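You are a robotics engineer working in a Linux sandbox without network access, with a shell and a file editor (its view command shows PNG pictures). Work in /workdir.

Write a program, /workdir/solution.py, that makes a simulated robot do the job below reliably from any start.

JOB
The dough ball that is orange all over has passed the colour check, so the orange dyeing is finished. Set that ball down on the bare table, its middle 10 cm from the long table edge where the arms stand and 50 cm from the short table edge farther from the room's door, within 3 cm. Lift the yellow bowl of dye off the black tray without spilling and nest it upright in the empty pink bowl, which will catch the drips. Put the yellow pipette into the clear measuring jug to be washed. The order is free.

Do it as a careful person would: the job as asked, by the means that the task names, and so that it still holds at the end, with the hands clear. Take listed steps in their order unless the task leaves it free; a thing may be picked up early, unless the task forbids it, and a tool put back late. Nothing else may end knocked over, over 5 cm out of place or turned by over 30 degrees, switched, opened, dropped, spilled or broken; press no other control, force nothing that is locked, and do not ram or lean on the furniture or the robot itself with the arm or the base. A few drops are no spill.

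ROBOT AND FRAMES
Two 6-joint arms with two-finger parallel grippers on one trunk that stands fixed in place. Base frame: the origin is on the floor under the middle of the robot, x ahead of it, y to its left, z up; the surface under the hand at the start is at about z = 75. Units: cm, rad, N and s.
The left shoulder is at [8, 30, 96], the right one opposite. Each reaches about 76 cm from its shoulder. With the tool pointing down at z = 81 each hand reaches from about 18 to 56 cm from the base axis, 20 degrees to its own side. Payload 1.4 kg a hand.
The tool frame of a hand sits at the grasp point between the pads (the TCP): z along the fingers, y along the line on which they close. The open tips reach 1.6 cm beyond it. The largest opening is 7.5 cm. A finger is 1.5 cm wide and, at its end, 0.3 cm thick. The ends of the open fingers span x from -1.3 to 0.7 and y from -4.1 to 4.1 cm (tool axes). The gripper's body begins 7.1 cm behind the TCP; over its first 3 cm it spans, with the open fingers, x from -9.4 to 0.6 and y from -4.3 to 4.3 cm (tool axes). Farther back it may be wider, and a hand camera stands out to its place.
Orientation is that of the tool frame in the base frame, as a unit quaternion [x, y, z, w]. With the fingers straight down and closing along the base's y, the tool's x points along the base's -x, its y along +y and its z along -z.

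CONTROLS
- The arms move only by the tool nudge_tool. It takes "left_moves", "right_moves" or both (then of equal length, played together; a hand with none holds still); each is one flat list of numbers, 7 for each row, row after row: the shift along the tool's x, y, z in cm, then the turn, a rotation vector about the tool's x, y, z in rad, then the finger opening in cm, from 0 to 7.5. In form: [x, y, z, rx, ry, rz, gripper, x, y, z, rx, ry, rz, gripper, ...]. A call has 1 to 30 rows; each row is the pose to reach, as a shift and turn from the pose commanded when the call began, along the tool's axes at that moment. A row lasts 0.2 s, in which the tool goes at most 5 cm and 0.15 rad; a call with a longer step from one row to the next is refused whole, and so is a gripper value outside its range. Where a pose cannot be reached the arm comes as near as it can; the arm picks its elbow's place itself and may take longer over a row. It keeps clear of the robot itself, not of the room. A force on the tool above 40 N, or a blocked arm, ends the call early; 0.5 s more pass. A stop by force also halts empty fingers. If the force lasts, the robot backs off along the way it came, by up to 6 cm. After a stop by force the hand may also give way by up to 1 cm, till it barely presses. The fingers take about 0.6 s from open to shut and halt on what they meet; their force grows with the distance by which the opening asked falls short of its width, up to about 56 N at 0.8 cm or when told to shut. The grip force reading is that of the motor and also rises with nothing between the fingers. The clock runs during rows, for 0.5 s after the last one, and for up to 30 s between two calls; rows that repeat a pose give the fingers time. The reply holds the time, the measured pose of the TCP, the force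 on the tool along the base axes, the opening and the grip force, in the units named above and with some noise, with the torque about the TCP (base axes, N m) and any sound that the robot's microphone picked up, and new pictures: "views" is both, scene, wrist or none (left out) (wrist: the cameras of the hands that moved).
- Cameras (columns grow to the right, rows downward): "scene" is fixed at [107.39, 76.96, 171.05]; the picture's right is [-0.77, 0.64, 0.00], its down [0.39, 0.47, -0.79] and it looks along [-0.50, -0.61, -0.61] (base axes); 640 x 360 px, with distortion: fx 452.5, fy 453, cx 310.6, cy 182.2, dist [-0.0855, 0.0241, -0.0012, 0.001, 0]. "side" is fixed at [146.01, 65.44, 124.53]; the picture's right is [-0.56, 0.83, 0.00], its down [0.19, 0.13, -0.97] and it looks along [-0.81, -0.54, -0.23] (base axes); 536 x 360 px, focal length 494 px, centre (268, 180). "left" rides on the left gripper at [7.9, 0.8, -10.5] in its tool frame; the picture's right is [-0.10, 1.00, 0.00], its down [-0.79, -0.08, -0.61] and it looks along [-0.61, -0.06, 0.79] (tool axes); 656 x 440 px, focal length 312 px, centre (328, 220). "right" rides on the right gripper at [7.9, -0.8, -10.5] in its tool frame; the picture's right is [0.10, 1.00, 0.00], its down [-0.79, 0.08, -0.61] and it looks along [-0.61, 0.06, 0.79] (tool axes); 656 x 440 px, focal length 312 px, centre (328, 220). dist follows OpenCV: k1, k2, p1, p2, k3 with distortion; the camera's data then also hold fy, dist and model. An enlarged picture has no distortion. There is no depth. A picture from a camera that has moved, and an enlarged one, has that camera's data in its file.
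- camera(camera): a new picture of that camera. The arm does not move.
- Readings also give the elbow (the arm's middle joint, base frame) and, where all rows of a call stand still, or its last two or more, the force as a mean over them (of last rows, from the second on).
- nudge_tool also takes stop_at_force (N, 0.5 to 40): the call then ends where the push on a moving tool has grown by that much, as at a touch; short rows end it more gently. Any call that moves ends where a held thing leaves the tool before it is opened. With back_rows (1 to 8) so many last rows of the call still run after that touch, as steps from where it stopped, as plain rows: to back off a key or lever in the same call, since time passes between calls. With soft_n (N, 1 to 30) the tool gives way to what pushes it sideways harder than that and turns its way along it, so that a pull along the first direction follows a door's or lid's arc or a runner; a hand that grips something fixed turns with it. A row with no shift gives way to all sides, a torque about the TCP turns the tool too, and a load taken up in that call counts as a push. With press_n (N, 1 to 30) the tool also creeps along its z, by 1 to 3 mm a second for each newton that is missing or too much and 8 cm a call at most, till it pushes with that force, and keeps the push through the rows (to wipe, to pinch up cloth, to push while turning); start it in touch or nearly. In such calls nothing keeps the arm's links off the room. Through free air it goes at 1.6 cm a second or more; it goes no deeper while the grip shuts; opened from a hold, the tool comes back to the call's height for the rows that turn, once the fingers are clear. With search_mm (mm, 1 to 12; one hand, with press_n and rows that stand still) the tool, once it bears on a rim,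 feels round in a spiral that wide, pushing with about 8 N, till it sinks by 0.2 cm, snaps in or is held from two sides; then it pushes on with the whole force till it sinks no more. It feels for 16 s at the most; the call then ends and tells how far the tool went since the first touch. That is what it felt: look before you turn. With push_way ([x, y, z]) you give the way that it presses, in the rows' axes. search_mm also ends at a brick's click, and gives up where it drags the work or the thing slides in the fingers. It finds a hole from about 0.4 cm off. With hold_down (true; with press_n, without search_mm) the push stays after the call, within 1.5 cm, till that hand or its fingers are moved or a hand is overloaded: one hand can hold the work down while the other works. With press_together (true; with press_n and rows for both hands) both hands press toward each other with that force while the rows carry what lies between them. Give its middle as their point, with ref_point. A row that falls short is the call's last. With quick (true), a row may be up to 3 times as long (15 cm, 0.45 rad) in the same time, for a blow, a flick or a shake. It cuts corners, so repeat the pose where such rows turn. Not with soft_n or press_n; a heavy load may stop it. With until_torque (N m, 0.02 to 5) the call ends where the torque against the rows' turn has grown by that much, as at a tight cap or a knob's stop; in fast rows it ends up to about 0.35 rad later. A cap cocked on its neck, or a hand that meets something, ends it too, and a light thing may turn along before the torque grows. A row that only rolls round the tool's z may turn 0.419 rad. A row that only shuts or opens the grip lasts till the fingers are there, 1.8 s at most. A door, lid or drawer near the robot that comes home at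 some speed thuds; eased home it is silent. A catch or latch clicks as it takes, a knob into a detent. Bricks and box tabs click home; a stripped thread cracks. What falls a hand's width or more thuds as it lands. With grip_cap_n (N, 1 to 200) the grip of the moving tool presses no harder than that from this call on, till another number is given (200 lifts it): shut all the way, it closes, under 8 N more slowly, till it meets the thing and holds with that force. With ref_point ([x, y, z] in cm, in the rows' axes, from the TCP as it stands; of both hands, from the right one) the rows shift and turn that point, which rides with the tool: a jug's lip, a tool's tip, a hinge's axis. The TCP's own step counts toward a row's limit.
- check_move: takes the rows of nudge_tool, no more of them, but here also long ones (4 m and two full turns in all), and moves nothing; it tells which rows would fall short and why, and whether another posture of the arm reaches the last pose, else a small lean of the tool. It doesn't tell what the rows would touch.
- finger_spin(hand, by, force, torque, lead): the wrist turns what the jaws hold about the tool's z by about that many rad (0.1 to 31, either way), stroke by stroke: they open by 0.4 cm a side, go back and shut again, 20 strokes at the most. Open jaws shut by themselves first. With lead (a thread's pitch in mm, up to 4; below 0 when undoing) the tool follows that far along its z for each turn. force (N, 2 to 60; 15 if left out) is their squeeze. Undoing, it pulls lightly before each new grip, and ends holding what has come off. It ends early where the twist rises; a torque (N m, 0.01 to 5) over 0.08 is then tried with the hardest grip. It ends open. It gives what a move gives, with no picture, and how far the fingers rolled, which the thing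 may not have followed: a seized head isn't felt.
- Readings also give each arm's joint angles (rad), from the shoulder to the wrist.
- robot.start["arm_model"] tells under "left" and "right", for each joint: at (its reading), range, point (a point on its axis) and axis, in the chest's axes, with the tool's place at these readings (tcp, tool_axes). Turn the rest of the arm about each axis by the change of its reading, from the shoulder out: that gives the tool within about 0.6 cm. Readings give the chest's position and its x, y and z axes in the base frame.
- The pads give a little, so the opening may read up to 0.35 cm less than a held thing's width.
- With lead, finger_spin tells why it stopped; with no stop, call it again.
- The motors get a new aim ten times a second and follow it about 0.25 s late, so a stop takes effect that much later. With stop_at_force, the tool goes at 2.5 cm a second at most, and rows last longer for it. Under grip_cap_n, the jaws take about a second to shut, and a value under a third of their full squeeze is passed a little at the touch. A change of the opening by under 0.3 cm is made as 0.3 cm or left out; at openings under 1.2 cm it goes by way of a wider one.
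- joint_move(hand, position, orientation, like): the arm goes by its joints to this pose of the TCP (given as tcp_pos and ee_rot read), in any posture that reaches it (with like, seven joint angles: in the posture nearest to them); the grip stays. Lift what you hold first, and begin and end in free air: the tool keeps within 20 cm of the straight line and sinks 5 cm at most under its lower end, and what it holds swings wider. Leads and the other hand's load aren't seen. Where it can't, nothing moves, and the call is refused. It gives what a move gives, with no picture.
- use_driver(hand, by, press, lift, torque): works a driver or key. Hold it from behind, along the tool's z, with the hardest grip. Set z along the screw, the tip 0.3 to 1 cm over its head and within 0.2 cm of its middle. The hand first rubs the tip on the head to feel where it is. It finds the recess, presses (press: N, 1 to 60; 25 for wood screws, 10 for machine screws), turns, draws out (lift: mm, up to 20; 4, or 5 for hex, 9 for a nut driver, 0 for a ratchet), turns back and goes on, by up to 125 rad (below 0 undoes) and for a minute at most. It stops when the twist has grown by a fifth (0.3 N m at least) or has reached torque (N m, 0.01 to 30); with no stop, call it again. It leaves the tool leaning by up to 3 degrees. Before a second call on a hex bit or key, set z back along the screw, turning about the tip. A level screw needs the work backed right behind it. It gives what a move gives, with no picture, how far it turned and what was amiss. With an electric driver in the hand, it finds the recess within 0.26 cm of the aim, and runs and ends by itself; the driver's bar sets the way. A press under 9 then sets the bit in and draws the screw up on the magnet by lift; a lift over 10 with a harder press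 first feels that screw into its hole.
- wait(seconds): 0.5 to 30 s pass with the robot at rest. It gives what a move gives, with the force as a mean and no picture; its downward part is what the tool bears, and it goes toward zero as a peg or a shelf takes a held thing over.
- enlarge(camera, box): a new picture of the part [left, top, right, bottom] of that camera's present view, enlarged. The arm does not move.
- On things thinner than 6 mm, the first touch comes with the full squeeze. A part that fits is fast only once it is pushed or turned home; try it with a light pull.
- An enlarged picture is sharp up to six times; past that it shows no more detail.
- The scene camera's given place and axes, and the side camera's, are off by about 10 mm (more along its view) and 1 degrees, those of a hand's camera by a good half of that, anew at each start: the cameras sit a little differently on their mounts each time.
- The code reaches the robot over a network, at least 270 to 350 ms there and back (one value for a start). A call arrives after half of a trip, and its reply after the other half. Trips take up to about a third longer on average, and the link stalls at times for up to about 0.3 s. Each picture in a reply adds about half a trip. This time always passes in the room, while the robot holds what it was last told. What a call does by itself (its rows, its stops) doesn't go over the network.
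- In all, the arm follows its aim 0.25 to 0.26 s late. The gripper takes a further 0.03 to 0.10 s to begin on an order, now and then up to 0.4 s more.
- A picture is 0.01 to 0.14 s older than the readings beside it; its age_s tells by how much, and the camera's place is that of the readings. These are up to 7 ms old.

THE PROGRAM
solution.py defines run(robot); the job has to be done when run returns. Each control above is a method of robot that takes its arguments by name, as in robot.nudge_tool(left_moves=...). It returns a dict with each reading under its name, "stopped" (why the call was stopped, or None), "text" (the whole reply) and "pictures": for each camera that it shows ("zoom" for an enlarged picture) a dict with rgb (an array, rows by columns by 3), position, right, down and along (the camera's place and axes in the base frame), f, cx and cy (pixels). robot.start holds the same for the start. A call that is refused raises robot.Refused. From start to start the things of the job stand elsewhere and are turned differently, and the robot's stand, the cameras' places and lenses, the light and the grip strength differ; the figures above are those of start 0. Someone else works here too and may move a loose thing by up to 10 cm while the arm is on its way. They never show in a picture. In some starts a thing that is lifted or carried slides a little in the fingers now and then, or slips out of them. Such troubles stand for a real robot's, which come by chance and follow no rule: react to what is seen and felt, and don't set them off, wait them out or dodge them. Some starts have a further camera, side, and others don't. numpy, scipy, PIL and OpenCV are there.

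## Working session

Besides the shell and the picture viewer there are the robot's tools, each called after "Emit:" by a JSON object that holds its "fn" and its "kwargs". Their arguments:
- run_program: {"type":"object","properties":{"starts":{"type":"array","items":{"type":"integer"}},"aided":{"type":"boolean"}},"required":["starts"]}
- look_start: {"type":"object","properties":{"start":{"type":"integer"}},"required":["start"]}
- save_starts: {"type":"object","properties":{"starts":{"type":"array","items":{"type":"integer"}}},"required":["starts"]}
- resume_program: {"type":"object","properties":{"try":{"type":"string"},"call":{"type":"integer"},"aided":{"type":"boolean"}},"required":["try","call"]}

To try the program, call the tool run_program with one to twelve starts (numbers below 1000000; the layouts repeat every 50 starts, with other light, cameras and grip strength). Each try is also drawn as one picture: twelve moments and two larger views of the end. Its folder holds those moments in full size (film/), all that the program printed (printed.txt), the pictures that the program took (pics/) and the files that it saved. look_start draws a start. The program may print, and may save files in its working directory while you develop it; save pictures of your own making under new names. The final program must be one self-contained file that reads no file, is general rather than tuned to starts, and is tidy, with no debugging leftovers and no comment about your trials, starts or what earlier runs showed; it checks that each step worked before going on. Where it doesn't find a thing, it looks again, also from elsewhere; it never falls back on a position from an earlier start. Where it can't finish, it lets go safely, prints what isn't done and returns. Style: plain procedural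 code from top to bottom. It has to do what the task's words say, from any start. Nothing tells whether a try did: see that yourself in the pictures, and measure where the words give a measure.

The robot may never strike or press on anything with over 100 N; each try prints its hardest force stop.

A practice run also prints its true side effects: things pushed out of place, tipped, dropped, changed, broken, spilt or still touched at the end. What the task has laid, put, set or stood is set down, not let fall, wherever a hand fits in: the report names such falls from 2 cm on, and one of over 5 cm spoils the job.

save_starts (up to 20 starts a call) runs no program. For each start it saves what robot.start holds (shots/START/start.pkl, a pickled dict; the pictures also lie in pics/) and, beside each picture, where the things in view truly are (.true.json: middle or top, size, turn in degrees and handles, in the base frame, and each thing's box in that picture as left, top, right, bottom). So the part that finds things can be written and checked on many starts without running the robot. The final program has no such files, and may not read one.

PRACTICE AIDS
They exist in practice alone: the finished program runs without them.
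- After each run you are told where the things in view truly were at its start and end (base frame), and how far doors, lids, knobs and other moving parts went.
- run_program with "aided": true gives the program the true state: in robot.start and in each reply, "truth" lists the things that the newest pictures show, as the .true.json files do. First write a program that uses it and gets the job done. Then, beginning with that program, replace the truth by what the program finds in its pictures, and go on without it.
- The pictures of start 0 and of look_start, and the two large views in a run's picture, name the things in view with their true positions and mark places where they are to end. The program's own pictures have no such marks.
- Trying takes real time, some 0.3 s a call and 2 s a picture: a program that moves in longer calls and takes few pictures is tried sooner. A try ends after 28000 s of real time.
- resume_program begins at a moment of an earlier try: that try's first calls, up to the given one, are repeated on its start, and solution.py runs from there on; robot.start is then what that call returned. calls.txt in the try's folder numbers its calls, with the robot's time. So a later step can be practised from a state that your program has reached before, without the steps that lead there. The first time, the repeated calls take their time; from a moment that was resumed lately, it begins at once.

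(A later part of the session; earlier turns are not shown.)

```bash
cd /workdir; cat src/00_head* src/10_kin* src/20_move*
```

```text
"""Tidy up after the orange dyeing.

The pipette goes into the measuring jug, the all-orange ball onto its place on the
bare table, and the yellow bowl of dye into the pink bowl.

Both hand cameras first survey the table and are calibrated on it. Each step then looks
for its thing, plans a grasp that keeps clear of everything seen, looks again on the
way down, and is repeated until a last look shows that it is done. Where one arm cannot
reach both a thing and its place, it lays the thing down within reach of the other.

Lengths are in cm and angles in degrees. A pose is a pair: the TCP and the tool's axes.
"""
from types import SimpleNamespace

import cv2
import numpy as np
from scipy.optimize import least_squares
from scipy.spatial import cKDTree
from scipy.spatial.distance import cdist
from scipy.spatial.transform import Rotation

UP = np.array([0.0, 0.0, 1.0])
FLAT = np.array([1.0, 1.0, 0.0])
TABLE_Z = 75.0

FROM_LONG_EDGE, FROM_SHORT_EDGE = 10.0, 50.0

BALL_RADIUS = 2.55
BOWL_FOOT, BOWL_RIM, BOWL_HEIGHT = 4.2, 5.85, 5.5
PINK_FOOT, PINK_RIM = 4.1, 5.72
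NESTED_RISE = 1.55
JUG_FOOT, JUG_RIM, JUG_HEIGHT = 5.0, 6.0, 14.5
PIPETTE_LENGTH = 14.8
TRAY_HEIGHT, TRAY_BORDER = 4.2, 4.0
RESTING_HEIGHT = {"yellow": 0.2, "pink": 0.0, "ball": 2.55, "pipette": 0.5, "jug": 0.0}


# ---------------------------------------------------------------- geometry

def unit(v):
    return v / np.linalg.norm(v, axis=-1, keepdims=True)


def dot(a, b):
    return np.sum(a * b, axis=-1)


def apart(a, b):
    """The horizontal distance between points."""
    return np.linalg.norm((a - b) * FLAT, axis=-1)


def at_height(point, height):
    """The point moved to this height above the table."""
    return point * FLAT + np.multiply.outer(TABLE_Z + height, UP)


def level(angle):
    """The horizontal unit vector at this bearing."""
    a = np.radians(angle)
    return np.stack([np.cos(a), np.sin(a), np.zeros_like(a)], axis=-1)


def bearing(v):
    return np.degrees(np.arctan2(v[..., 1], v[..., 0]))


def wrapped(angle):
    return (angle + 180.0) % 360.0 - 180.0


def turn(axis, angle):
    """Rotation matrices about one axis by these angles."""
    angle = np.radians(np.asarray(angle, float))
    vectors = angle.reshape(-1, 1) * np.asarray(axis, float)
    return Rotation.from_rotvec(vectors).as_matrix().reshape(angle.shape + (3, 3))


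def tool_frame(heading, tilt, roll=0.0):
    """Fingers down, tilted toward the heading, and rolled about themselves."""
    return turn(UP, heading) @ turn([0, -1, 0], tilt) @ np.diag([-1.0, 1.0, -1.0]) @ turn(UP, roll)


def angle_between(frame_a, frame_b):
    return np.degrees(Rotation.from_matrix(frame_a.T @ frame_b).magnitude())


def combinations(*choices):
    return [grid.ravel().astype(float) for grid in np.meshgrid(*choices, indexing="ij")]


# ---------------------------------------------------------------- the arms

SIDE = {"left": 1.0, "right": -1.0}
UPPER_ARM, FOREARM, WRIST_LINK = 26.4, 25.22, 7.38
HAND_LENGTH, HAND_OFFSET = 16.66, 4.33
SHOULDER_AHEAD, SHOULDER_Z = 2.0, 96.0
SHORTEST_STRETCH, LONGEST_STRETCH = 17.0, 51.2
FINGER_POINTS = 48


def arm_base(hand):
    return np.array([6.0, 30.0 * SIDE[hand], 0.0])


def heading_to(hand, point):
    return bearing(point - arm_base(hand))


def joints_of(hand, tcp, frame):
    """The six joint angles for these tool poses, and how far the arm has to stretch."""
    fingers = frame[..., 2]
    wrist = tcp - HAND_LENGTH * fingers - HAND_OFFSET * frame[..., 0] - arm_base(hand)
    swing = np.arctan2(wrist[..., 1], wrist[..., 0])
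    ahead, aside = level(np.degrees(swing)), level(np.degrees(swing) + 90)
    link = np.arctan2(dot(fingers, ahead), -fingers[..., 2])
    out = dot(wrist, ahead) - SHOULDER_AHEAD - WRIST_LINK * np.sin(link)
    high = wrist[..., 2] - SHOULDER_Z + WRIST_LINK * np.cos(link)
    stretch, rise = np.hypot(out, high), np.arctan2(high, out)
    s = np.clip(stretch, 5.0, UPPER_ARM + FOREARM - 0.01)
    upper = rise + np.arccos((s * s + UPPER_ARM ** 2 - FOREARM ** 2) / (2 * s * UPPER_ARM))
    fore = rise - np.arccos((s * s + FOREARM ** 2 - UPPER_ARM ** 2) / (2 * s * FOREARM))
    back = -np.cos(link)[..., None] * ahead - np.sin(link)[..., None] * UP
    yaw = np.arcsin(np.clip(dot(fingers, aside), -1, 1))
    roll = np.arctan2(dot(np.cross(back, frame[..., 0]), fingers), dot(back, frame[..., 0]))
    return np.degrees(np.stack([swing, upper, fore - upper, link - fore, yaw, roll], axis=-1)), stretch


def pose_of(hand, joints):
    """The tool pose at these joint angles."""
    upper, fore, link = np.radians(np.cumsum(joints[1:4]))
    frame = tool_frame(joints[0], np.degrees(link)) @ turn([-1, 0, 0], joints[4]) @ turn(UP, joints[5])
    out = SHOULDER_AHEAD + UPPER_ARM * np.cos(upper) + FOREARM * np.cos(fore) + WRIST_LINK * np.sin(link)
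    high = SHOULDER_Z + UPPER_ARM * np.sin(upper) + FOREARM * np.sin(fore) - WRIST_LINK * np.cos(link)
    wrist = arm_base(hand) + out * level(joints[0]) + high * UP
    return wrist + HAND_LENGTH * frame[:, 2] + HAND_OFFSET * frame[:, 0], frame


def reach_margin(arm, tcp, frame):
    """How far these poses are from the arm's limits, in about cm; below zero is out of reach."""
    joints, stretch = joints_of(arm.hand, tcp - arm.shift, frame)
    swing, _, _, pitch, yaw, roll = np.moveaxis(joints - arm.error, -1, 0)
    angles = np.min([75 - abs(swing), 86 - abs(pitch - 76), 80 - abs(yaw), 116 - abs(roll)], axis=0)
    return np.min([LONGEST_STRETCH - stretch, stretch - SHORTEST_STRETCH, angles / 3], axis=0)


def hand_outline(hand, opening):
    """Points on the fingers, then on the gripper's body and the camera, in tool axes."""
    points = []
    for z, thick, back in [(1.6, 0.3, -1.0), (0.6, 0.4, -1.3), (-0.4, 0.55, -1.6), (-1.4, 0.8, -2.1),
                           (-2.4, 1.15, -2.7), (-3.4, 1.5, -3.5), (-4.4, 1.85, -4.6), (-5.4, 2.15, -6.2)]:
        for side in (-1, 1):
            points += [(0.7, side * opening / 2, z), (0.7, side * (opening / 2 + thick), z),
                       (back, side * (opening / 2 + 0.6 * thick), z)]
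    half = max(4.6, opening / 2 + 2.5)
    for z in (-6.5, -10.0):
        points += [(x, y, z) for x in np.linspace(-9.4, 0.6, 6) for y in (-half, half)]
        points += [(x, y, z) for x in (-9.4, 0.6) for y in np.linspace(-half, half, 7)[1:-1]]
    for z in (-13.0, -17.0):
        points += [(-HAND_OFFSET + 3.2 * np.cos(a), 3.2 * np.sin(a), z) for a in np.arange(6) * np.pi / 3]
    y = 0.9 * SIDE[hand]
    points += [(x, y, -11.7) for x in (1.0, 3.0, 5.0, 7.0)]
    points += [(9.1 + dx, y + dy, -12.1 + dz) for dy in (-1.2, 1.2)
               for dx, dz in [(1.7, 0.2), (-1.7, -0.2), (-0.2, 1.7), (0.2, -1.7)]]
    return np.array(points)


def placed(points, tcp, frame):
    """Points given in tool axes, in the base frame for each of many poses."""
    return tcp[:, None] + np.einsum("nij,mj->nmi", frame, points)


def hand_points(hand, tcp, frame, opening):
    """The hand's outline and the wrist motor in the base frame, for many poses."""
    joints = joints_of(hand, tcp, frame)[0]
    wrist = tcp - HAND_LENGTH * frame[..., 2] - HAND_OFFSET * frame[..., 0]
    motor = np.array([(x, y, z) for x in (-6.5, -10.0) for y, z in [(0, 3.4), (2.9, 1.7), (-2.9, 1.7)]])
    return np.hstack([placed(hand_outline(hand, opening), tcp, frame),
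                      placed(motor, wrist, tool_frame(joints[:, 0], joints[:, 1:4].sum(axis=1)))])


def gap_to(things, points):
    """The least distance from each set of points to the things, up to 4 cm."""
    return np.minimum(things.query(points, distance_upper_bound=4.0)[0].min(axis=-1), 4.0)


def room(arm, tcp, frame, opening, things):
    """The least distance from the hand to the things, and from all but its fingers to the table."""
    points = hand_points(arm.hand, tcp, frame, opening)
    return np.minimum(gap_to(things, points), points[:, FINGER_POINTS:, 2].min(axis=1) - TABLE_Z - 0.5)


def ease_of(arm, poses, opening, things):
    """For many candidates, each a series of poses: the worst of reach margin and room."""
    ease = 1.5 * np.min([reach_margin(arm, tcp, frame) for tcp, frame in poses], axis=0)
    for tcp, frame in poses:
        alive = ease > 0
        if alive.any():
            ease[alive] = np.minimum(ease[alive], room(arm, tcp[alive], frame[alive], opening, things))
    return ease


# ---------------------------------------------------------------- moving

FRICTION = np.array([0.22, 0.72, 0.5, 0.43, 0.35, 0.32])
BACKLASH = np.array([0.15, 0.0, 0.0, 0.0, 0.0, 0.0])
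LEAST_BEND = 9.0
WIDE = 7.5


class Stopped(Exception):
    """A move has ended early: the hand met something, or lost what it held."""


def read_pose(reply, hand):
    return np.array(reply[hand + "_tcp_pos"]), Rotation.from_quat(reply[hand + "_ee_rot"]).as_matrix()


def new_arm(robot, hand):
    """An arm's state: its last reply and command, what it holds, its failed grasps and its calibration."""
    return SimpleNamespace(robot=robot, hand=hand, reply=robot.start, command=read_pose(robot.start, hand),
                           opening=WIDE, held=None, failed=[], sag=np.zeros(6), play=np.zeros(6), way=np.zeros(6),
                           error=np.zeros(6), shift=np.zeros(3), mount=np.zeros(3), balance=np.ones(3))


def read_joints(arm):
    return joints_of(arm.hand, *read_pose(arm.reply, arm.hand))[0]


def true_pose(arm, joints):
    """Where the tool really is when the motors read these angles."""
    tcp, frame = pose_of(arm.hand, joints + arm.error)
    return tcp + arm.shift, frame


def tool_pose(arm):
    return true_pose(arm, read_joints(arm) + arm.play)


def finger_gap(arm):
    return arm.reply[arm.hand + "_finger_gap"]


def holds(arm):
    """Whether the fingers are still held apart by the thing that they have taken."""
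    return finger_gap(arm) > 0.6 * arm.held.gap and "left the tool" not in (arm.reply["stopped"] or "")


def send(arm, commands, **options):
    """Play these commanded poses as rows."""
    for first in range(0, len(commands), 30):
        (origin, axes), before = arm.command, read_joints(arm)
        rows = [[*(axes.T @ (tcp - origin)), *Rotation.from_matrix(axes.T @ frame).as_rotvec(), arm.opening]
                for tcp, frame in commands[first:first + 30]]
        arm.reply = arm.robot.nudge_tool(**{arm.hand + "_moves": np.ravel(rows).tolist()}, **options)
        arm.command = commands[first + len(rows) - 1]
        arm.play = np.clip(arm.play + before - read_joints(arm), -BACKLASH, BACKLASH)
        if arm.reply["stopped"] or "out of reach" in arm.reply["text"]:
            arm.command = read_pose(arm.reply, arm.hand)
        if arm.reply["stopped"] or arm.held and not holds(arm):
            raise Stopped(arm.reply["stopped"] or "the fingers are empty")


def set_fingers(arm, opening, rows=4, **options):
    arm.opening = opening
    send(arm, [arm.command] * rows, **options)


def relax(arm):
    """Stop pressing: command the pose that the tool has."""
    arm.sag, arm.way = np.zeros(6), np.zeros(6)
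    send(arm, [read_pose(arm.reply, arm.hand)] * 2)


def path(arm, start, end, speed):
    """Poses a row apart on a straight line that starts and ends softly, turning as the wrist can."""
    first, last = (joints_of(arm.hand, *pose)[0] for pose in (start, end))
    swept = abs(last[0] - first[0]) + abs(np.sum(last[1:4] - first[1:4])) + np.abs(last[4:] - first[4:]).sum()
    count = int(1.5 * max(np.linalg.norm(end[0] - start[0]) / (0.2 * speed), swept / min(6.0, 0.7 * speed))) + 2
    time = np.arange(1, count + 1) / count
    return [(start[0] + s * (end[0] - start[0]), pose_of(arm.hand, first + s * (last - first))[1])
            for s in time * time * (3 - 2 * time)]


def motor_angles(arm, tcp, frame, sag):
    """The angles to ask of the motors for this pose, if the tool sags by this shift and turn."""
    frame = Rotation.from_rotvec(sag[3:]).as_matrix() @ frame
    angles = joints_of(arm.hand, tcp + sag[:3] - arm.shift, frame)[0] - arm.error
    return angles + max(angles[2] + LEAST_BEND, 0.0) * np.array([0.0, 0.5, -1.0, 0.5, 0.0, 0.0])


def follow(arm, poses, touching=False):
    """Go through these poses, leading each joint by what friction holds it back, and learn the sag."""
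    at = motor_angles(arm, *tool_pose(arm), arm.sag)
    lead, commands = joints_of(arm.hand, *arm.command)[0] - at, []
    for pose in poses:
        goal = motor_angles(arm, *pose, arm.sag)
        moving = np.abs(goal - at) > 0.1
        arm.way = np.where(moving, np.sign(goal - at), arm.way)
        at, lead = np.where(moving, goal, at), np.where(moving, arm.way * (FRICTION + BACKLASH), lead)
        commands.append(pose_of(arm.hand, at + lead))
    send(arm, commands + commands[-1:] * 2)
    if not touching:
        tcp, frame = tool_pose(arm)
        short = np.concatenate([poses[-1][0] - tcp, Rotation.from_matrix(poses[-1][1] @ frame.T).as_rotvec()])
        most = np.repeat([2.0, 0.06], 3)
        arm.sag = np.clip(arm.sag + 0.6 * short, -most, most)


def within_reach(arm, tcp, frame):
    """The pose, drawn toward the arm's base as far as it takes to reach it."""
    nearer = tcp - np.arange(0, 30, 0.25)[:, None] * level(heading_to(arm.hand, tcp))
    return nearer[np.argmax(reach_margin(arm, nearer, frame[None].repeat(len(nearer), axis=0)) > 0)], frame


def move(arm, tcp, frame, speed=6.0, touching=False):
    follow(arm, path(arm, tool_pose(arm), within_reach(arm, tcp, frame), speed), touching)


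def settle(arm, tcp, frame, speed=5.0):
    """Go straight to a pose, then nudge each joint by what it is still off."""
    if np.linalg.norm(tool_pose(arm)[0] - tcp) > 1.0:
        move(arm, tcp, frame, speed)
    for _ in range(3):
        if np.linalg.norm(tool_pose(arm)[0] - tcp) < 0.3:
            break
        off = motor_angles(arm, tcp, frame, np.zeros(6)) - motor_angles(arm, *tool_pose(arm), np.zeros(6))
        off = np.where(np.abs(off) > 0.1, off.clip(-1.5, 1.5), 0.0)
        before, arm.way = arm.way, np.where(off, np.sign(off), arm.way)
        command = joints_of(arm.hand, *arm.command)[0] + off + 0.7 * (arm.way - before) * (FRICTION + BACKLASH)
        send(arm, path(arm, arm.command, pose_of(arm.hand, command), 3.0))


def rise(arm, height, speed=6.0):
    tcp, frame = tool_pose(arm)
    move(arm, tcp + height * UP, frame, speed)


def clearance(arm, poses, things):
    """The room that the hand, and what it holds, has at each of these poses."""
    tcp, frame = (np.array(part) for part in zip(*poses))
    free = room(arm, tcp, frame, max(arm.opening, finger_gap(arm)), things)
    if arm.held:
        points = placed(arm.held.outline, tcp, frame)
        free = np.min([free, gap_to(things, points), points[..., 2].min(axis=1) - TABLE_Z], axis=0)
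    return free


def travel(arm, tcp, frame, things, speed=14.0):
    """Go to a pose: straight if the way is clear, else over the lowest height that is."""
    ends = [tool_pose(arm), within_reach(arm, tcp, frame)]
    tight = clearance(arm, ends, things)
    for z in np.arange(min(p[2] for p, _ in ends), TABLE_Z + 35, 1.0):
        stops = [within_reach(arm, p + max(z - p[2], 0) * UP, f) for p, f in ends]
        way = path(arm, *stops, 6.0)
        wanted = (tight + 0.3 * cdist([p for p, _ in way], [p for p, _ in ends])).min(axis=1).clip(max=2.0)
        if (clearance(arm, way, things) > wanted - 0.2).all():
            break
    stops = ends[:1] + [stop for stop, (p, _) in zip(stops, ends) if z > p[2] + 0.1] + ends[1:]
    follow(arm, [pose for a, b in zip(stops, stops[1:]) for pose in path(arm, a, b, speed)])


def lookout(hand, heading, distance, height, tilt):
    return arm_base(hand) + distance * level(heading) + (TABLE_Z + height) * UP, tool_frame(heading, tilt)


def resting_pose(arm):
    return lookout(arm.hand, 20 * SIDE[arm.hand], 26, 24, 10)


def park(arm, things):
    if np.linalg.norm(tool_pose(arm)[0] - resting_pose(arm)[0]) > 3:
        travel(arm, *resting_pose(arm), things)
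```

```bash
cd /workdir; cat src/30a.py src/30b.py
```

```text
# ---------------------------------------------------------------- the hand cameras

FINGERTIPS = np.array([[0.6, -3.9, 1.55], [0.6, 3.9, 1.55]])
JOINT_ERRORS = np.array([0.8, 0.8, 0.8, 4.0, 4.0, 4.0])
JOINT_DRIFTS = np.array([0.1, 0.15, 0.15, 0.15, 0.15, 0.15])
SHIFT = 0.2
WOOD = np.array([1.58, 1.0, 0.65])


def view_of(arm, picture):
    """A picture of this hand's camera, with the arm's joints and the camera's place in tool axes."""
    start = arm.robot.start["pictures"][arm.hand]
    tcp, frame = read_pose(arm.robot.start, arm.hand)
    axes = Rotation.from_matrix(np.column_stack([start["right"], start["down"], start["along"]])).as_matrix()
    view = SimpleNamespace(arm=arm, joints=read_joints(arm) + arm.play, gap=finger_gap(arm),
                           eye=(start["position"] - tcp) @ frame, eye_axes=frame.T @ axes,
                           f=picture["f"], centre=np.array([picture["cx"], picture["cy"]]) - 0.5,
                           rgb=cv2.GaussianBlur(picture["rgb"].astype(np.float32) / 255, (0, 0), 0.8))
    return developed(view)


def developed(view):
    """Apply the arm's calibration to a view: its pose, its colours and the part that the hand hides."""
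    aimed(view)
    rgb = view.rgb * view.arm.balance.astype(np.float32)
    only_red_clipped = (view.rgb[..., 0] > 0.97) & (view.rgb[..., 1] < 0.95)
    overlit_wood = only_red_clipped & (abs(rgb[..., 2] - 0.7 * rgb[..., 1]) < 0.1 * rgb[..., 1])
    rgb[overlit_wood, 0] = np.maximum(rgb[overlit_wood, 0], 1.47 * rgb[overlit_wood, 1])
    view.hsv = cv2.cvtColor(rgb, cv2.COLOR_RGB2HSV)
    outline = project(view, view.tcp + hand_outline(view.arm.hand, view.gap)[:FINGER_POINTS + 22] @ view.frame.T)
    fingers = outline[:FINGER_POINTS].reshape(-1, 2, 3, 2)
    hand = np.any([filled(view, part) for part in (fingers[:, 0], fingers[:, 1], outline[FINGER_POINTS:])], axis=0)
    view.hidden = grown(hand, 5) | grown(grown(hand, 16) & (view.hsv[..., 1] < 0.5) & (view.hsv[..., 2] < 0.3), 1)
    return view


def aimed(view, drift=0.0):
    view.tcp, view.frame = true_pose(view.arm, view.joints + drift)
    view.position = view.tcp + view.frame @ (view.eye + view.arm.mount)
    view.axes = view.frame @ view.eye_axes
    return view


def look(arm):
    return view_of(arm, arm.robot.camera(camera=arm.hand)["pictures"][arm.hand])


def project(view, points):
    local = (points - view.position) @ view.axes
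    return view.centre + view.f * local[..., :2] / np.maximum(local[..., 2:], 1e-3)


def rays(view, pixels):
    flat = (pixels - view.centre) / view.f
    return unit(np.concatenate([flat, np.ones_like(flat[..., :1])], axis=-1) @ view.axes.T)


def on_plane(view, pixels, height):
    """Where the rays through these pixels come down to this height above the table."""
    along = rays(view, pixels)
    return view.position + along * (TABLE_Z + height - view.position[2]) / np.minimum(along[..., 2:], -1e-3)


def sample(view, image, points):
    """The image's values where these points show; NaN outside the picture."""
    pixels = project(view, points).astype(np.float32).reshape(-1, points.shape[-2], 2)
    values = cv2.remap(image.astype(np.float32), pixels, None, cv2.INTER_LINEAR, borderValue=np.nan)
    return values.reshape(points.shape[:-1])


def plan_grid(step, height):
    """Points that cover the room before the robot, as a map with rows along x."""
    x, y = np.meshgrid(np.arange(28, 88, step), np.arange(-90, 62, step), indexing="ij")
    return np.stack([x, y, np.full(x.shape, TABLE_Z + height)], axis=-1)


def disc(radius):
    return cv2.getStructuringElement(cv2.MORPH_ELLIPSE, (2 * int(radius) + 1,) * 2)


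def grown(mask, radius):
    return cv2.dilate(mask.astype(np.uint8), disc(radius)) > 0


def shrunk(mask, radius):
    return ~grown(~mask, radius)


def filled(view, pixels):
    """The mask of these pixels' convex hull."""
    hull = cv2.convexHull(np.round(np.clip(pixels, -5000, 5000)).reshape(-1, 2).astype(np.int32))
    return cv2.fillConvexPoly(np.zeros(view.rgb.shape[:2], np.uint8), hull, 1) > 0


def blobs(mask, least):
    """The mask's connected parts of at least this many pixels, the largest first."""
    _, labels, stats, _ = cv2.connectedComponentsWithStats(mask.astype(np.uint8))
    return [labels == i for i in np.argsort(-stats[:, cv2.CC_STAT_AREA]) if i and stats[i, cv2.CC_STAT_AREA] >= least]


def coloured(view, hues, saturations, least_value):
    hue, saturation, value = np.moveaxis(view.hsv, -1, 0)
    return (((hue - hues[0]) % 360 < hues[1] - hues[0]) & (saturation > saturations[0])
            & (saturation <= saturations[1]) & (value > least_value))


def wooden(view):
    return coloured(view, (8, 34), (0.3, 0.82), 0.12)


def calibrate_colours(arm, views):
    """Balance the camera's colours so that the table's wood looks the same in every light."""
    wood = np.vstack([view.rgb[wooden(view) & (view.rgb[..., 0] < 0.95)] for view in views])
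    if len(wood) > 10000:
        arm.balance = WOOD / np.median(wood / wood[:, 1:2], axis=0)


def calibrate_mount(arm, views):
    """Find where the camera really sits, from the open fingers: they alone are dark in every view."""
    value = np.max([view.hsv[..., 2] for view in views], axis=0)
    fingers = blobs(grown(shrunk(value < 0.5 * np.median(value[:220]), 1), 1), 5000)
    if not fingers:
        return
    rows, columns = np.nonzero(np.any(fingers, axis=0))
    view, tips = views[0], []
    for half in (columns < view.centre[0], columns > view.centre[0]):
        top = half & (rows <= rows[half].min() + 2)
        tips.append([columns[top].mean(), rows[top].mean()])

    def miss(mount):
        local = (FINGERTIPS - view.eye - mount) @ view.eye_axes
        return (view.centre + view.f * local[:, :2] / local[:, 2:] - tips).ravel()

    fit = least_squares(miss, np.zeros(3))
    if np.abs(fit.fun).max() < 6 and np.linalg.norm(fit.x) < 3:
        arm.mount = fit.x


def table_marks(view):
    """The table's grain and scratches, seen as from above: their places, pixels and descriptors."""
    grid = plan_grid(0.1, 0.0)
    near = apart(grid, view.position) < 2.0 * (view.position[2] - TABLE_Z)
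    wood = shrunk(grown(near & (sample(view, wooden(view), grid) > 0.5), 3), 5).astype(np.float32)
    grey = wood * np.log(np.nan_to_num(sample(view, view.rgb[..., 1], grid)) + 0.04)
    detail = wood * (grey - cv2.GaussianBlur(grey, (0, 0), 7) / (cv2.GaussianBlur(wood, (0, 0), 7) + 1e-4))
    detail = np.clip(128 + 35 * detail / np.sqrt(cv2.GaussianBlur(detail ** 2, (0, 0), 12) + 1e-4), 0, 255).astype(np.uint8)
    sift = cv2.SIFT_create(2500, contrastThreshold=0.03)
    upright = {mark.pt: cv2.KeyPoint(*mark.pt, max(mark.size, 5), 0)
               for mark in sift.detect(detail, shrunk(wood > 0, 4).astype(np.uint8))}
    marks, descriptors = sift.compute(detail, list(upright.values()))
    places = grid[0, 0] + 0.1 * np.array([(mark.pt[1], mark.pt[0], 0) for mark in marks]).reshape(-1, 3)
    return SimpleNamespace(view=view, places=places, pixels=project(view, places), descriptors=descriptors)


def common_marks(a, b, reach):
    """The pixels at which two views show the same marks on the table, if these seem no farther apart than reach."""
    if min(len(a.places), len(b.places)) < 15:
        return None
    near = (cdist(a.places, b.places) < reach).astype(np.uint8)
    pairs = [(two[0].queryIdx, two[0].trainIdx) for two in cv2.BFMatcher().knnMatch(a.descriptors, b.descriptors, 2, near)
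             if len(two) == 2 and two[0].distance < min(0.85 * two[1].distance, 330)]
    if len(pairs) < 15:
        return None
    i, j = np.transpose(pairs)
    agree = np.flatnonzero(cv2.findHomography(a.places[i, :2], b.places[j, :2], cv2.RANSAC, 0.15)[1])
    agree = agree[::len(agree) // 120 + 1]
    return (a.view, b.view, a.pixels[i[agree]], b.pixels[j[agree]]) if len(agree) >= 15 else None


def mark_misses(links):
    """By how many pixels the views disagree on their common marks, the large misses damped."""
    miss = np.concatenate([np.zeros(0)] + [(project(b, on_plane(a, in_a, 0.0)) - in_b).ravel()
                                           for a, b, in_a, in_b in links])
    return miss / (1 + miss ** 2) ** 0.25


def calibrate_joints(arms, views, reach):
    """Find how far each joint lies from its reading, so that all views agree on the table's top."""
    marks = [table_marks(view) for view in views]
    links = list(filter(None, (common_marks(a, b, reach) for k, a in enumerate(marks) for b in marks[:k])))

    def misses(x):
        errors, drifts = x[:9 * len(arms)].reshape(-1, 9), x[9 * len(arms):].reshape(-1, 6)
        for arm, error in zip(arms, errors):
            start = read_pose(arm.robot.start, arm.hand)
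            arm.error = error[:6] * JOINT_ERRORS
            arm.shift = start[0] - pose_of(arm.hand, joints_of(arm.hand, *start)[0] + arm.error)[0] + SHIFT * error[6:]
        for view, drift in zip(views, drifts):
            aimed(view, drift * JOINT_DRIFTS)
        return np.concatenate([x, mark_misses(links)])

    misses(least_squares(misses, np.zeros(9 * len(arms) + 6 * len(views)), max_nfev=25).x)
    return links


def mosaic(views, images, step, height):
    """The median of what the views show of each point of a map at this height; NaN where none does."""
    grid = plan_grid(step, height)
    layers = np.sort([np.where(apart(grid, view.position) < 1.6 * (view.position[2] - TABLE_Z),
                               sample(view, np.where(view.hidden, np.nan, image), grid), np.nan)
                      for view, image in zip(views, images)], axis=0)
    return grid, np.take_along_axis(layers, np.isfinite(layers).sum(axis=0, keepdims=True) // 2 % len(views), axis=0)[0]


def find_table(views):
    """The table's corner at the robot's right, away from the door, and the directions of its edges."""
    grid, redness = mosaic(views, [view.rgb[..., 0] - view.rgb[..., 2] for view in views], 0.2, 0.0)
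    step = np.nan_to_num(redness[4:] - redness[:-4]).clip(0, 0.3)
    x, y = grid[2:-2][step > 0.1][:, :2].T
    slopes, bins = np.arange(-0.2, 0.2, 0.002), np.arange(28, 70, 0.2) + 0.1
    votes = np.array([np.convolve(np.histogram(x - slope * y, bins, weights=step[step > 0.1])[0], [1, 2, 1], "same")
                      for slope in slopes])
    i, j = np.unravel_index(np.argmax(votes), votes.shape)
    along = unit(np.array([slopes[i], 1.0, 0.0]))
    inward, origin = np.cross(along, UP), np.array([bins[j] + 0.1, 0.0, TABLE_Z])

    way = np.arange(-90, 0, 0.1)
    strip = origin + way[:, None, None] * along + np.arange(1.5, 12, 0.5)[:, None] * inward
    wood = np.nansum([sample(view, np.where(view.hidden, np.nan, wooden(view) - 0.5), strip) for view in views], axis=(0, 2))
    k = np.argmin(np.cumsum(wood.clip(-5, 5)))
    if votes[i, j] < 100 or k < 20 or wood[k - 20:k].mean() > -2 or wood[k:k + 20].mean() < 2:
        return None
    return SimpleNamespace(corner=origin + (way[k] + 0.05) * along, inward=inward, along=along)


# ---------------------------------------------------------------- finding things

DIRECTIONS = level(np.arange(0, 360, 2.0))[:, :2]


def new_thing(middle, heading=0.0, **more):
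    """A thing's place: the middle of the ball or the pipette, the foot's middle of a vessel."""
    return SimpleNamespace(middle=middle, heading=heading, **more)


def ring(middle, radius, height):
    return middle + radius * level(np.arange(0, 360, 35 / radius)) + height * UP


def outline_of(name, thing):
    """Points on a thing's surface."""
    if name == "ball":
        return np.vstack([ring(thing.middle, BALL_RADIUS * np.cos(a), 0.95 * BALL_RADIUS * np.sin(a))
                          for a in np.linspace(-1.4, 1.4, 11)])
    if name == "pipette":
        return thing.middle + np.linspace(-0.5, 0.5, 25)[:, None] * PIPETTE_LENGTH * level(thing.heading)
    foot, rim, height = {"jug": (JUG_FOOT, JUG_RIM, JUG_HEIGHT), "yellow": (BOWL_FOOT, BOWL_RIM, BOWL_HEIGHT),
                         "pink": (PINK_FOOT, PINK_RIM, BOWL_HEIGHT)}[name]
    wall = [ring(thing.middle, foot + s * (rim - foot), s * height) for s in np.linspace(0, 1, int(height) + 2)]
    spout = [ring(thing.middle, rim + 1.2, height - 0.3)] if name == "jug" else []
    return np.vstack(wall + spout)


def colour_mask(view, name):
    """Where the view shows the colours of the ball or of a bowl, but not their dim reflections."""
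    hue, saturation, value = np.moveaxis(view.hsv, -1, 0)
    chroma = saturation * value
    if name == "ball":
        return coloured(view, (20, 46), (0.55, 1.1), 0.0) & (chroma > 0.13) & ((hue - 22) / 10 + (saturation - 0.62) / 0.25 > 0.9)
    if name == "yellow":
        wall = coloured(view, (37, 65), (0.42, 1.1), 0.0) & (chroma > 0.13)
        wall &= chroma > 0.33 * np.percentile(np.append(chroma[wall], 0.0), 90)
        dye, overlit = coloured(view, (-5, 20), (0.8, 1.1), 0.25), coloured(view, (50, 68), (0.25, 1.1), 0.95)
        return wall | dye | overlit
    return coloured(view, (-50, 7), (0.14, 0.7), 0.25)


def border_of(blob, hidden):
    """The blob's outer edge, where neither the picture's frame nor something nearer cuts it off."""
    edge = np.vstack(cv2.findContours(blob.astype(np.uint8), cv2.RETR_EXTERNAL, cv2.CHAIN_APPROX_NONE)[0])[:, 0]
    edge = edge[shrunk(np.pad(~hidden[1:-1, 1:-1], 1), 3)[edge[:, 1], edge[:, 0]]]
    return edge[::len(edge) // 150 + 1].astype(float)


def cleaned(mask, hidden):
    return shrunk(grown(grown(shrunk(mask, 1), 1), 2), 2) & ~hidden


def fit_round(view, name, mask, hidden, guess, spread):
    """Fit the ball's or a bowl's silhouette to the mask near a guess; spread is (sideways, up, tilt)."""
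    pixels_per_cm = view.f / np.linalg.norm(guess - view.position)
    shape = outline_of(name, new_thing(np.zeros(3)))
    expected = filled(view, project(view, guess + shape))
    parts = [part for part in blobs(mask, 40) if np.sum(expected & part) > 0.3 * min(part.sum(), expected.sum())]
    parts = [part for part in parts if part.sum() > 0.1 * parts[0].sum()]
    border = border_of(np.any(parts, axis=0), hidden) if parts else []
    if len(border) < 25:
        return None
    scale = np.array([spread[0], spread[0], spread[1], np.radians(spread[2]), np.radians(spread[2]), 0.0,
                      0.05 if name == "ball" else 0.01])

    def outline(x):
        return guess + (x * scale)[:3] + Rotation.from_rotvec((x * scale)[3:6]).apply(shape * (1 + (x * scale)[6]))

    def beyond(x):
        return border @ DIRECTIONS.T - (project(view, outline(x)) @ DIRECTIONS.T).max(axis=0)

    def misses(x, slack):
        miss = beyond(x).max(axis=1) / (slack * pixels_per_cm)
        return np.concatenate([x, np.where(miss > 0, 8, -5) * np.sqrt(np.log1p(miss ** 2) / len(miss))])

    x = np.zeros(7)
    for slack in (0.6, 0.25, 0.12):
        x = least_squares(misses, x + 0.01, args=(slack,), max_nfev=15).x
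    close = np.abs(beyond(x).max(axis=1)) < max(2.0, 0.2 * pixels_per_cm)
    silhouette = filled(view, project(view, outline(x)))
    cover = len(set(beyond(x)[close].argmax(axis=1) // 10)) / 18
    fill = np.sum(mask & silhouette) / (np.sum(silhouette & ~hidden) + 1)
    if name == "ball" and np.mean(mask[grown(silhouette, 0.8 * pixels_per_cm) & ~silhouette]) > 0.3:
        return None
    return new_thing(guess + (x * scale)[:3], axis=Rotation.from_rotvec((x * scale)[3:6]).apply(UP),
                     silhouette=silhouette, cover=cover, fill=fill, score=cover * fill)


def find_round(view, name, hidden, height):
    """The ball or bowl, at about this height, whose silhouette its colours fill best."""
    mask, rise = cleaned(colour_mask(view, name), hidden), 0.0 if name == "ball" else BOWL_HEIGHT / 2
    guesses = [on_plane(view, np.mean(np.nonzero(blob), axis=1)[::-1], height + rise) - rise * UP
               for blob in blobs(mask, 150)[:4]]
    found = [fit_round(view, name, mask, hidden, guess, (8.0, 0.25, 0.5)) for guess in guesses
             if apart(guess, view.position) < 2.0 * (view.position[2] - TABLE_Z)]
    return best_of(thing for thing in found if thing and thing.cover > 0.4 and thing.fill > 0.55)


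def best_of(candidates):
    return max(filter(None, candidates), key=lambda candidate: candidate.score, default=None)


def find_pipette(view, hidden, last=None):
    """The lying pipette: its outline is slid over each thin yellow streak, both ways round."""
    hue, saturation, value = np.moveaxis(view.hsv, -1, 0)
    yellow = np.clip((hue - 33) / 5, -1, 1)
    yellow[(hue > 66) | (saturation < 0.35) | (value < 0.15)] = -1
    yellow[hidden] = 0
    s, across = combinations(np.linspace(-0.49, 0.49, 50) * PIPETTE_LENGTH, np.arange(-1.2, 1.3, 0.15))
    radius = np.interp(s, [-7.4, -3.0, 3.0, 3.9, 7.0, 7.4], [0.12, 0.32, 0.36, 0.62, 0.62, 0.3])
    body, beside = abs(across) <= radius, abs(across) > 1.1
    s, across, body = s[body | beside], across[body | beside], body[body | beside]

    def best_near(middle, heading, shifts, slides, turns):
        shift, slide, swing = combinations(shifts, slides, turns)
        ahead, aside = level(heading + swing), level(heading + swing + 90)
        middles = middle + shift[:, None] * ahead + slide[:, None] * aside
        points = middles[:, None] + s[:, None] * ahead[:, None] + across[:, None] * aside[:, None]
        seen = np.nan_to_num(sample(view, yellow, points + 0.025 * s[:, None] * UP))
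        score = (seen[:, body].sum(axis=1) - 3 * seen[:, ~body].clip(0, 1).sum(axis=1)) / body.sum()
        if last:
            score -= 0.01 * apart(middles, last.middle).clip(0, 2) + 0.02 * (abs(wrapped(heading + swing - last.heading)) > 90)
        i = np.argmax(score)
        return new_thing(middles[i], wrapped(heading + swing[i]), score=score[i], shown=np.mean(seen[i, body] != 0))

    found = []
    for blob in blobs(grown(shrunk(yellow > 0, 1), 3), 200)[:6]:
        points = on_plane(view, np.argwhere(blob & (yellow > 0))[:, ::-1], RESTING_HEIGHT["pipette"])
        middle = points.mean(axis=0)
        if apart(middle, view.position) > 2.0 * (view.position[2] - TABLE_Z):
            continue
        heading = bearing(np.linalg.svd(points - middle, full_matrices=False)[2][0])
        for way in (heading, heading + 180):
            fit = best_near(middle, way, np.arange(-7, 7.1, 0.5), [-0.2, 0, 0.2], [-3, 0, 3])
            found.append(best_near(fit.middle, fit.heading, np.arange(-1, 1.1, 0.2), np.arange(-0.3, 0.31, 0.06), np.arange(-3, 3.1, 0.6)))
    return best_of(fit for fit in found if fit.score > 0.25 and fit.score > 0.5 * fit.shown)


def jug_scores(view, middles):
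    """How well the milky outline of a jug at each of these places stands out against the wood."""
    milky = coloured(view, (0, 361), (-1, 0.36), 0.25).astype(np.float32)
    wood = coloured(view, (8, 34), (0.46, 0.85), 0.12).astype(np.float32)
    flare, above = (JUG_RIM - JUG_FOOT) / JUG_HEIGHT, view.position[2] - TABLE_Z
    half = np.degrees(np.arccos(np.clip((JUG_FOOT + flare * above) / apart(middles, view.position), 0, 1)))
    round_foot = np.concatenate([-np.ones(12), np.linspace(-1, 1, 20), np.ones(12)])
    height = np.concatenate([np.linspace(10, 0.5, 12), np.zeros(20), np.linspace(0.5, 10, 12)])
    outward = level(bearing(view.position - middles)[:, None] + half[:, None] * round_foot)
    wall = middles[:, None] + (JUG_FOOT + flare * height)[:, None] * outward + height[:, None] * UP

    def seen(image, margin):
        return np.nan_to_num(sample(view, cv2.GaussianBlur(image * ~view.hidden, (0, 0), 1.5), wall + margin * outward))

    score = seen(milky, -0.4) * seen(wood, 0.4) - 0.5 * seen(wood, -0.8) - seen(wood, -2.5)
    return score.mean(axis=1) * (half > 30)


def find_jug(views):
    middles = plan_grid(0.6, 0.0).reshape(-1, 3)
    middles = middles[np.min([apart(middles, view.position) for view in views], axis=0) < 58]
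    for _ in range(2):
        scores = np.array([jug_scores(view, middles) for view in views])
        i = np.argmax(scores.sum(axis=0))
        jug = new_thing(middles[i], score=scores[:, i].max())
        middles = middles[i] + 0.1 * np.transpose(combinations(np.arange(-6, 7), np.arange(-6, 7), [0]))
    return jug if jug.score > 0.3 else None


def in_jug(view, jug):
    """Whether a long yellow streak shows inside the jug's silhouette."""
    inside = filled(view, project(view, np.vstack([ring(jug.middle, JUG_FOOT, 0), ring(jug.middle, JUG_RIM, JUG_HEIGHT)])))
    streaks = blobs(grown(inside & ~view.hidden & shrunk(coloured(view, (30, 70), (0.2, 1.1), 0.15), 1), 4), 100)
    sides = [sorted(cv2.minAreaRect(np.argwhere(streak).astype(np.float32))[1]) for streak in streaks]
    cm = np.linalg.norm(view.position - jug.middle - JUG_HEIGHT / 2 * UP) / view.f
    return any(length * cm > 4.0 and length > 2.5 * width for width, length in sides)


def track(view, name, hidden, guess, spread):
    """The ball or bowl close to where it is expected, even if much of it is hidden; or None."""
    thing = fit_round(view, name, cleaned(colour_mask(view, name), hidden), hidden, guess, spread)
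    return thing if thing and thing.cover > 0.2 and thing.fill > 0.25 else None


def find(w, view, name):
    """A thing that stands or lies on the table or the tray, as this view shows it; or None."""
    hidden, last = view.hidden, w.things.get(name)
    if name == "jug":
        return find_jug([view])
    if name != "yellow" and "yellow" in w.things:
        hidden = hidden | grown(filled(view, project(view, outline_of("yellow", w.things["yellow"]))), 6)
    if name == "pipette":
        if "jug" in w.things:
            hidden = hidden | filled(view, project(view, outline_of("jug", w.things["jug"])))
        thing = find_pipette(view, hidden, last)
    else:
        thing = best_of([find_round(view, name, hidden, RESTING_HEIGHT[name]),
                         last and track(view, name, hidden, last.middle, (0.5, 0.2, 0.5))])
    return thing if thing and min(apart(thing.middle, arm_base(hand)) for hand in SIDE) < 80 and abs(thing.middle[1]) < 62 else None


def inside_edge(w, points):
    return dot(points - w.table.corner, w.table.inward)


def find_clutter(w, views):
    """Points on everything else: the tray's rim, what no view sees past, and crumbs on the table."""
    step, dark, foreign, shade = 0.4, [], [], []
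    for view in views:
        wood, value = wooden(view), view.hsv[..., 2]
        named = np.any([grown(filled(view, project(view, outline_of(name, thing))), 14 if name == "pipette" else 6)
                        for name, thing in w.things.items()], axis=0)
        black = value < 0.5 * np.percentile(value[wood], 70) if wood.any() else ~wood
        dark.append(black & (view.hsv[..., 1] < 0.55))
        foreign.append(np.where(named | view.hidden, np.nan, grown(shrunk(~wood & ~black, 3), 4)))
        shade.append(np.where(named, np.nan, value / (cv2.morphologyEx(value, cv2.MORPH_CLOSE, disc(9)) + 1e-3)))

    def on_table(points):
        return (inside_edge(w, points) > 1.5) & (dot(points - w.table.corner, w.table.along) > 1.5)

    grid, share = mosaic(views, dark, step, TRAY_HEIGHT - 1.0)
    tray = np.zeros(share.shape, np.uint8)
    for blob in blobs(grown(shrunk(on_table(grid) & (share > 0.5), 1), 1), 500)[:1]:
        cv2.fillConvexPoly(tray, cv2.convexHull(cv2.findNonZero(blob.astype(np.uint8))), 1)
    top = np.interp(step * cv2.distanceTransform(tray, cv2.DIST_L2, 5), [0, step, 1.2, 2.2, TRAY_BORDER],
                    [0, TRAY_HEIGHT - 0.7, TRAY_HEIGHT, TRAY_HEIGHT, 0])
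    for height in (1.8, 2.6, 3.4, 4.2):
        seen = np.array([sample(view, mask, at_height(grid, height)) for view, mask in zip(views, foreign)])
        solid = on_table(grid) & ~(seen < 0.5).any(axis=0) & ((seen > 0.5).sum(axis=0) > 1)
        top[solid] = np.maximum(top[solid], height)
    walls = [at_height(grid[(top > height) & ~shrunk(top > height, 1)], height) for height in (1.0, 2.0, 3.0, 4.0)]

    fine, light = mosaic(views, shade, step / 2, 0.3)
    bare = on_table(fine) & ~grown(cv2.resize(tray, light.shape[::-1]) > 0, 8)
    crumbs = at_height(fine[grown(bare & (light < 0.74), 1)], 0.6)
    return np.vstack([at_height(grid[top > 0], top[top > 0]), crumbs, *walls])
```

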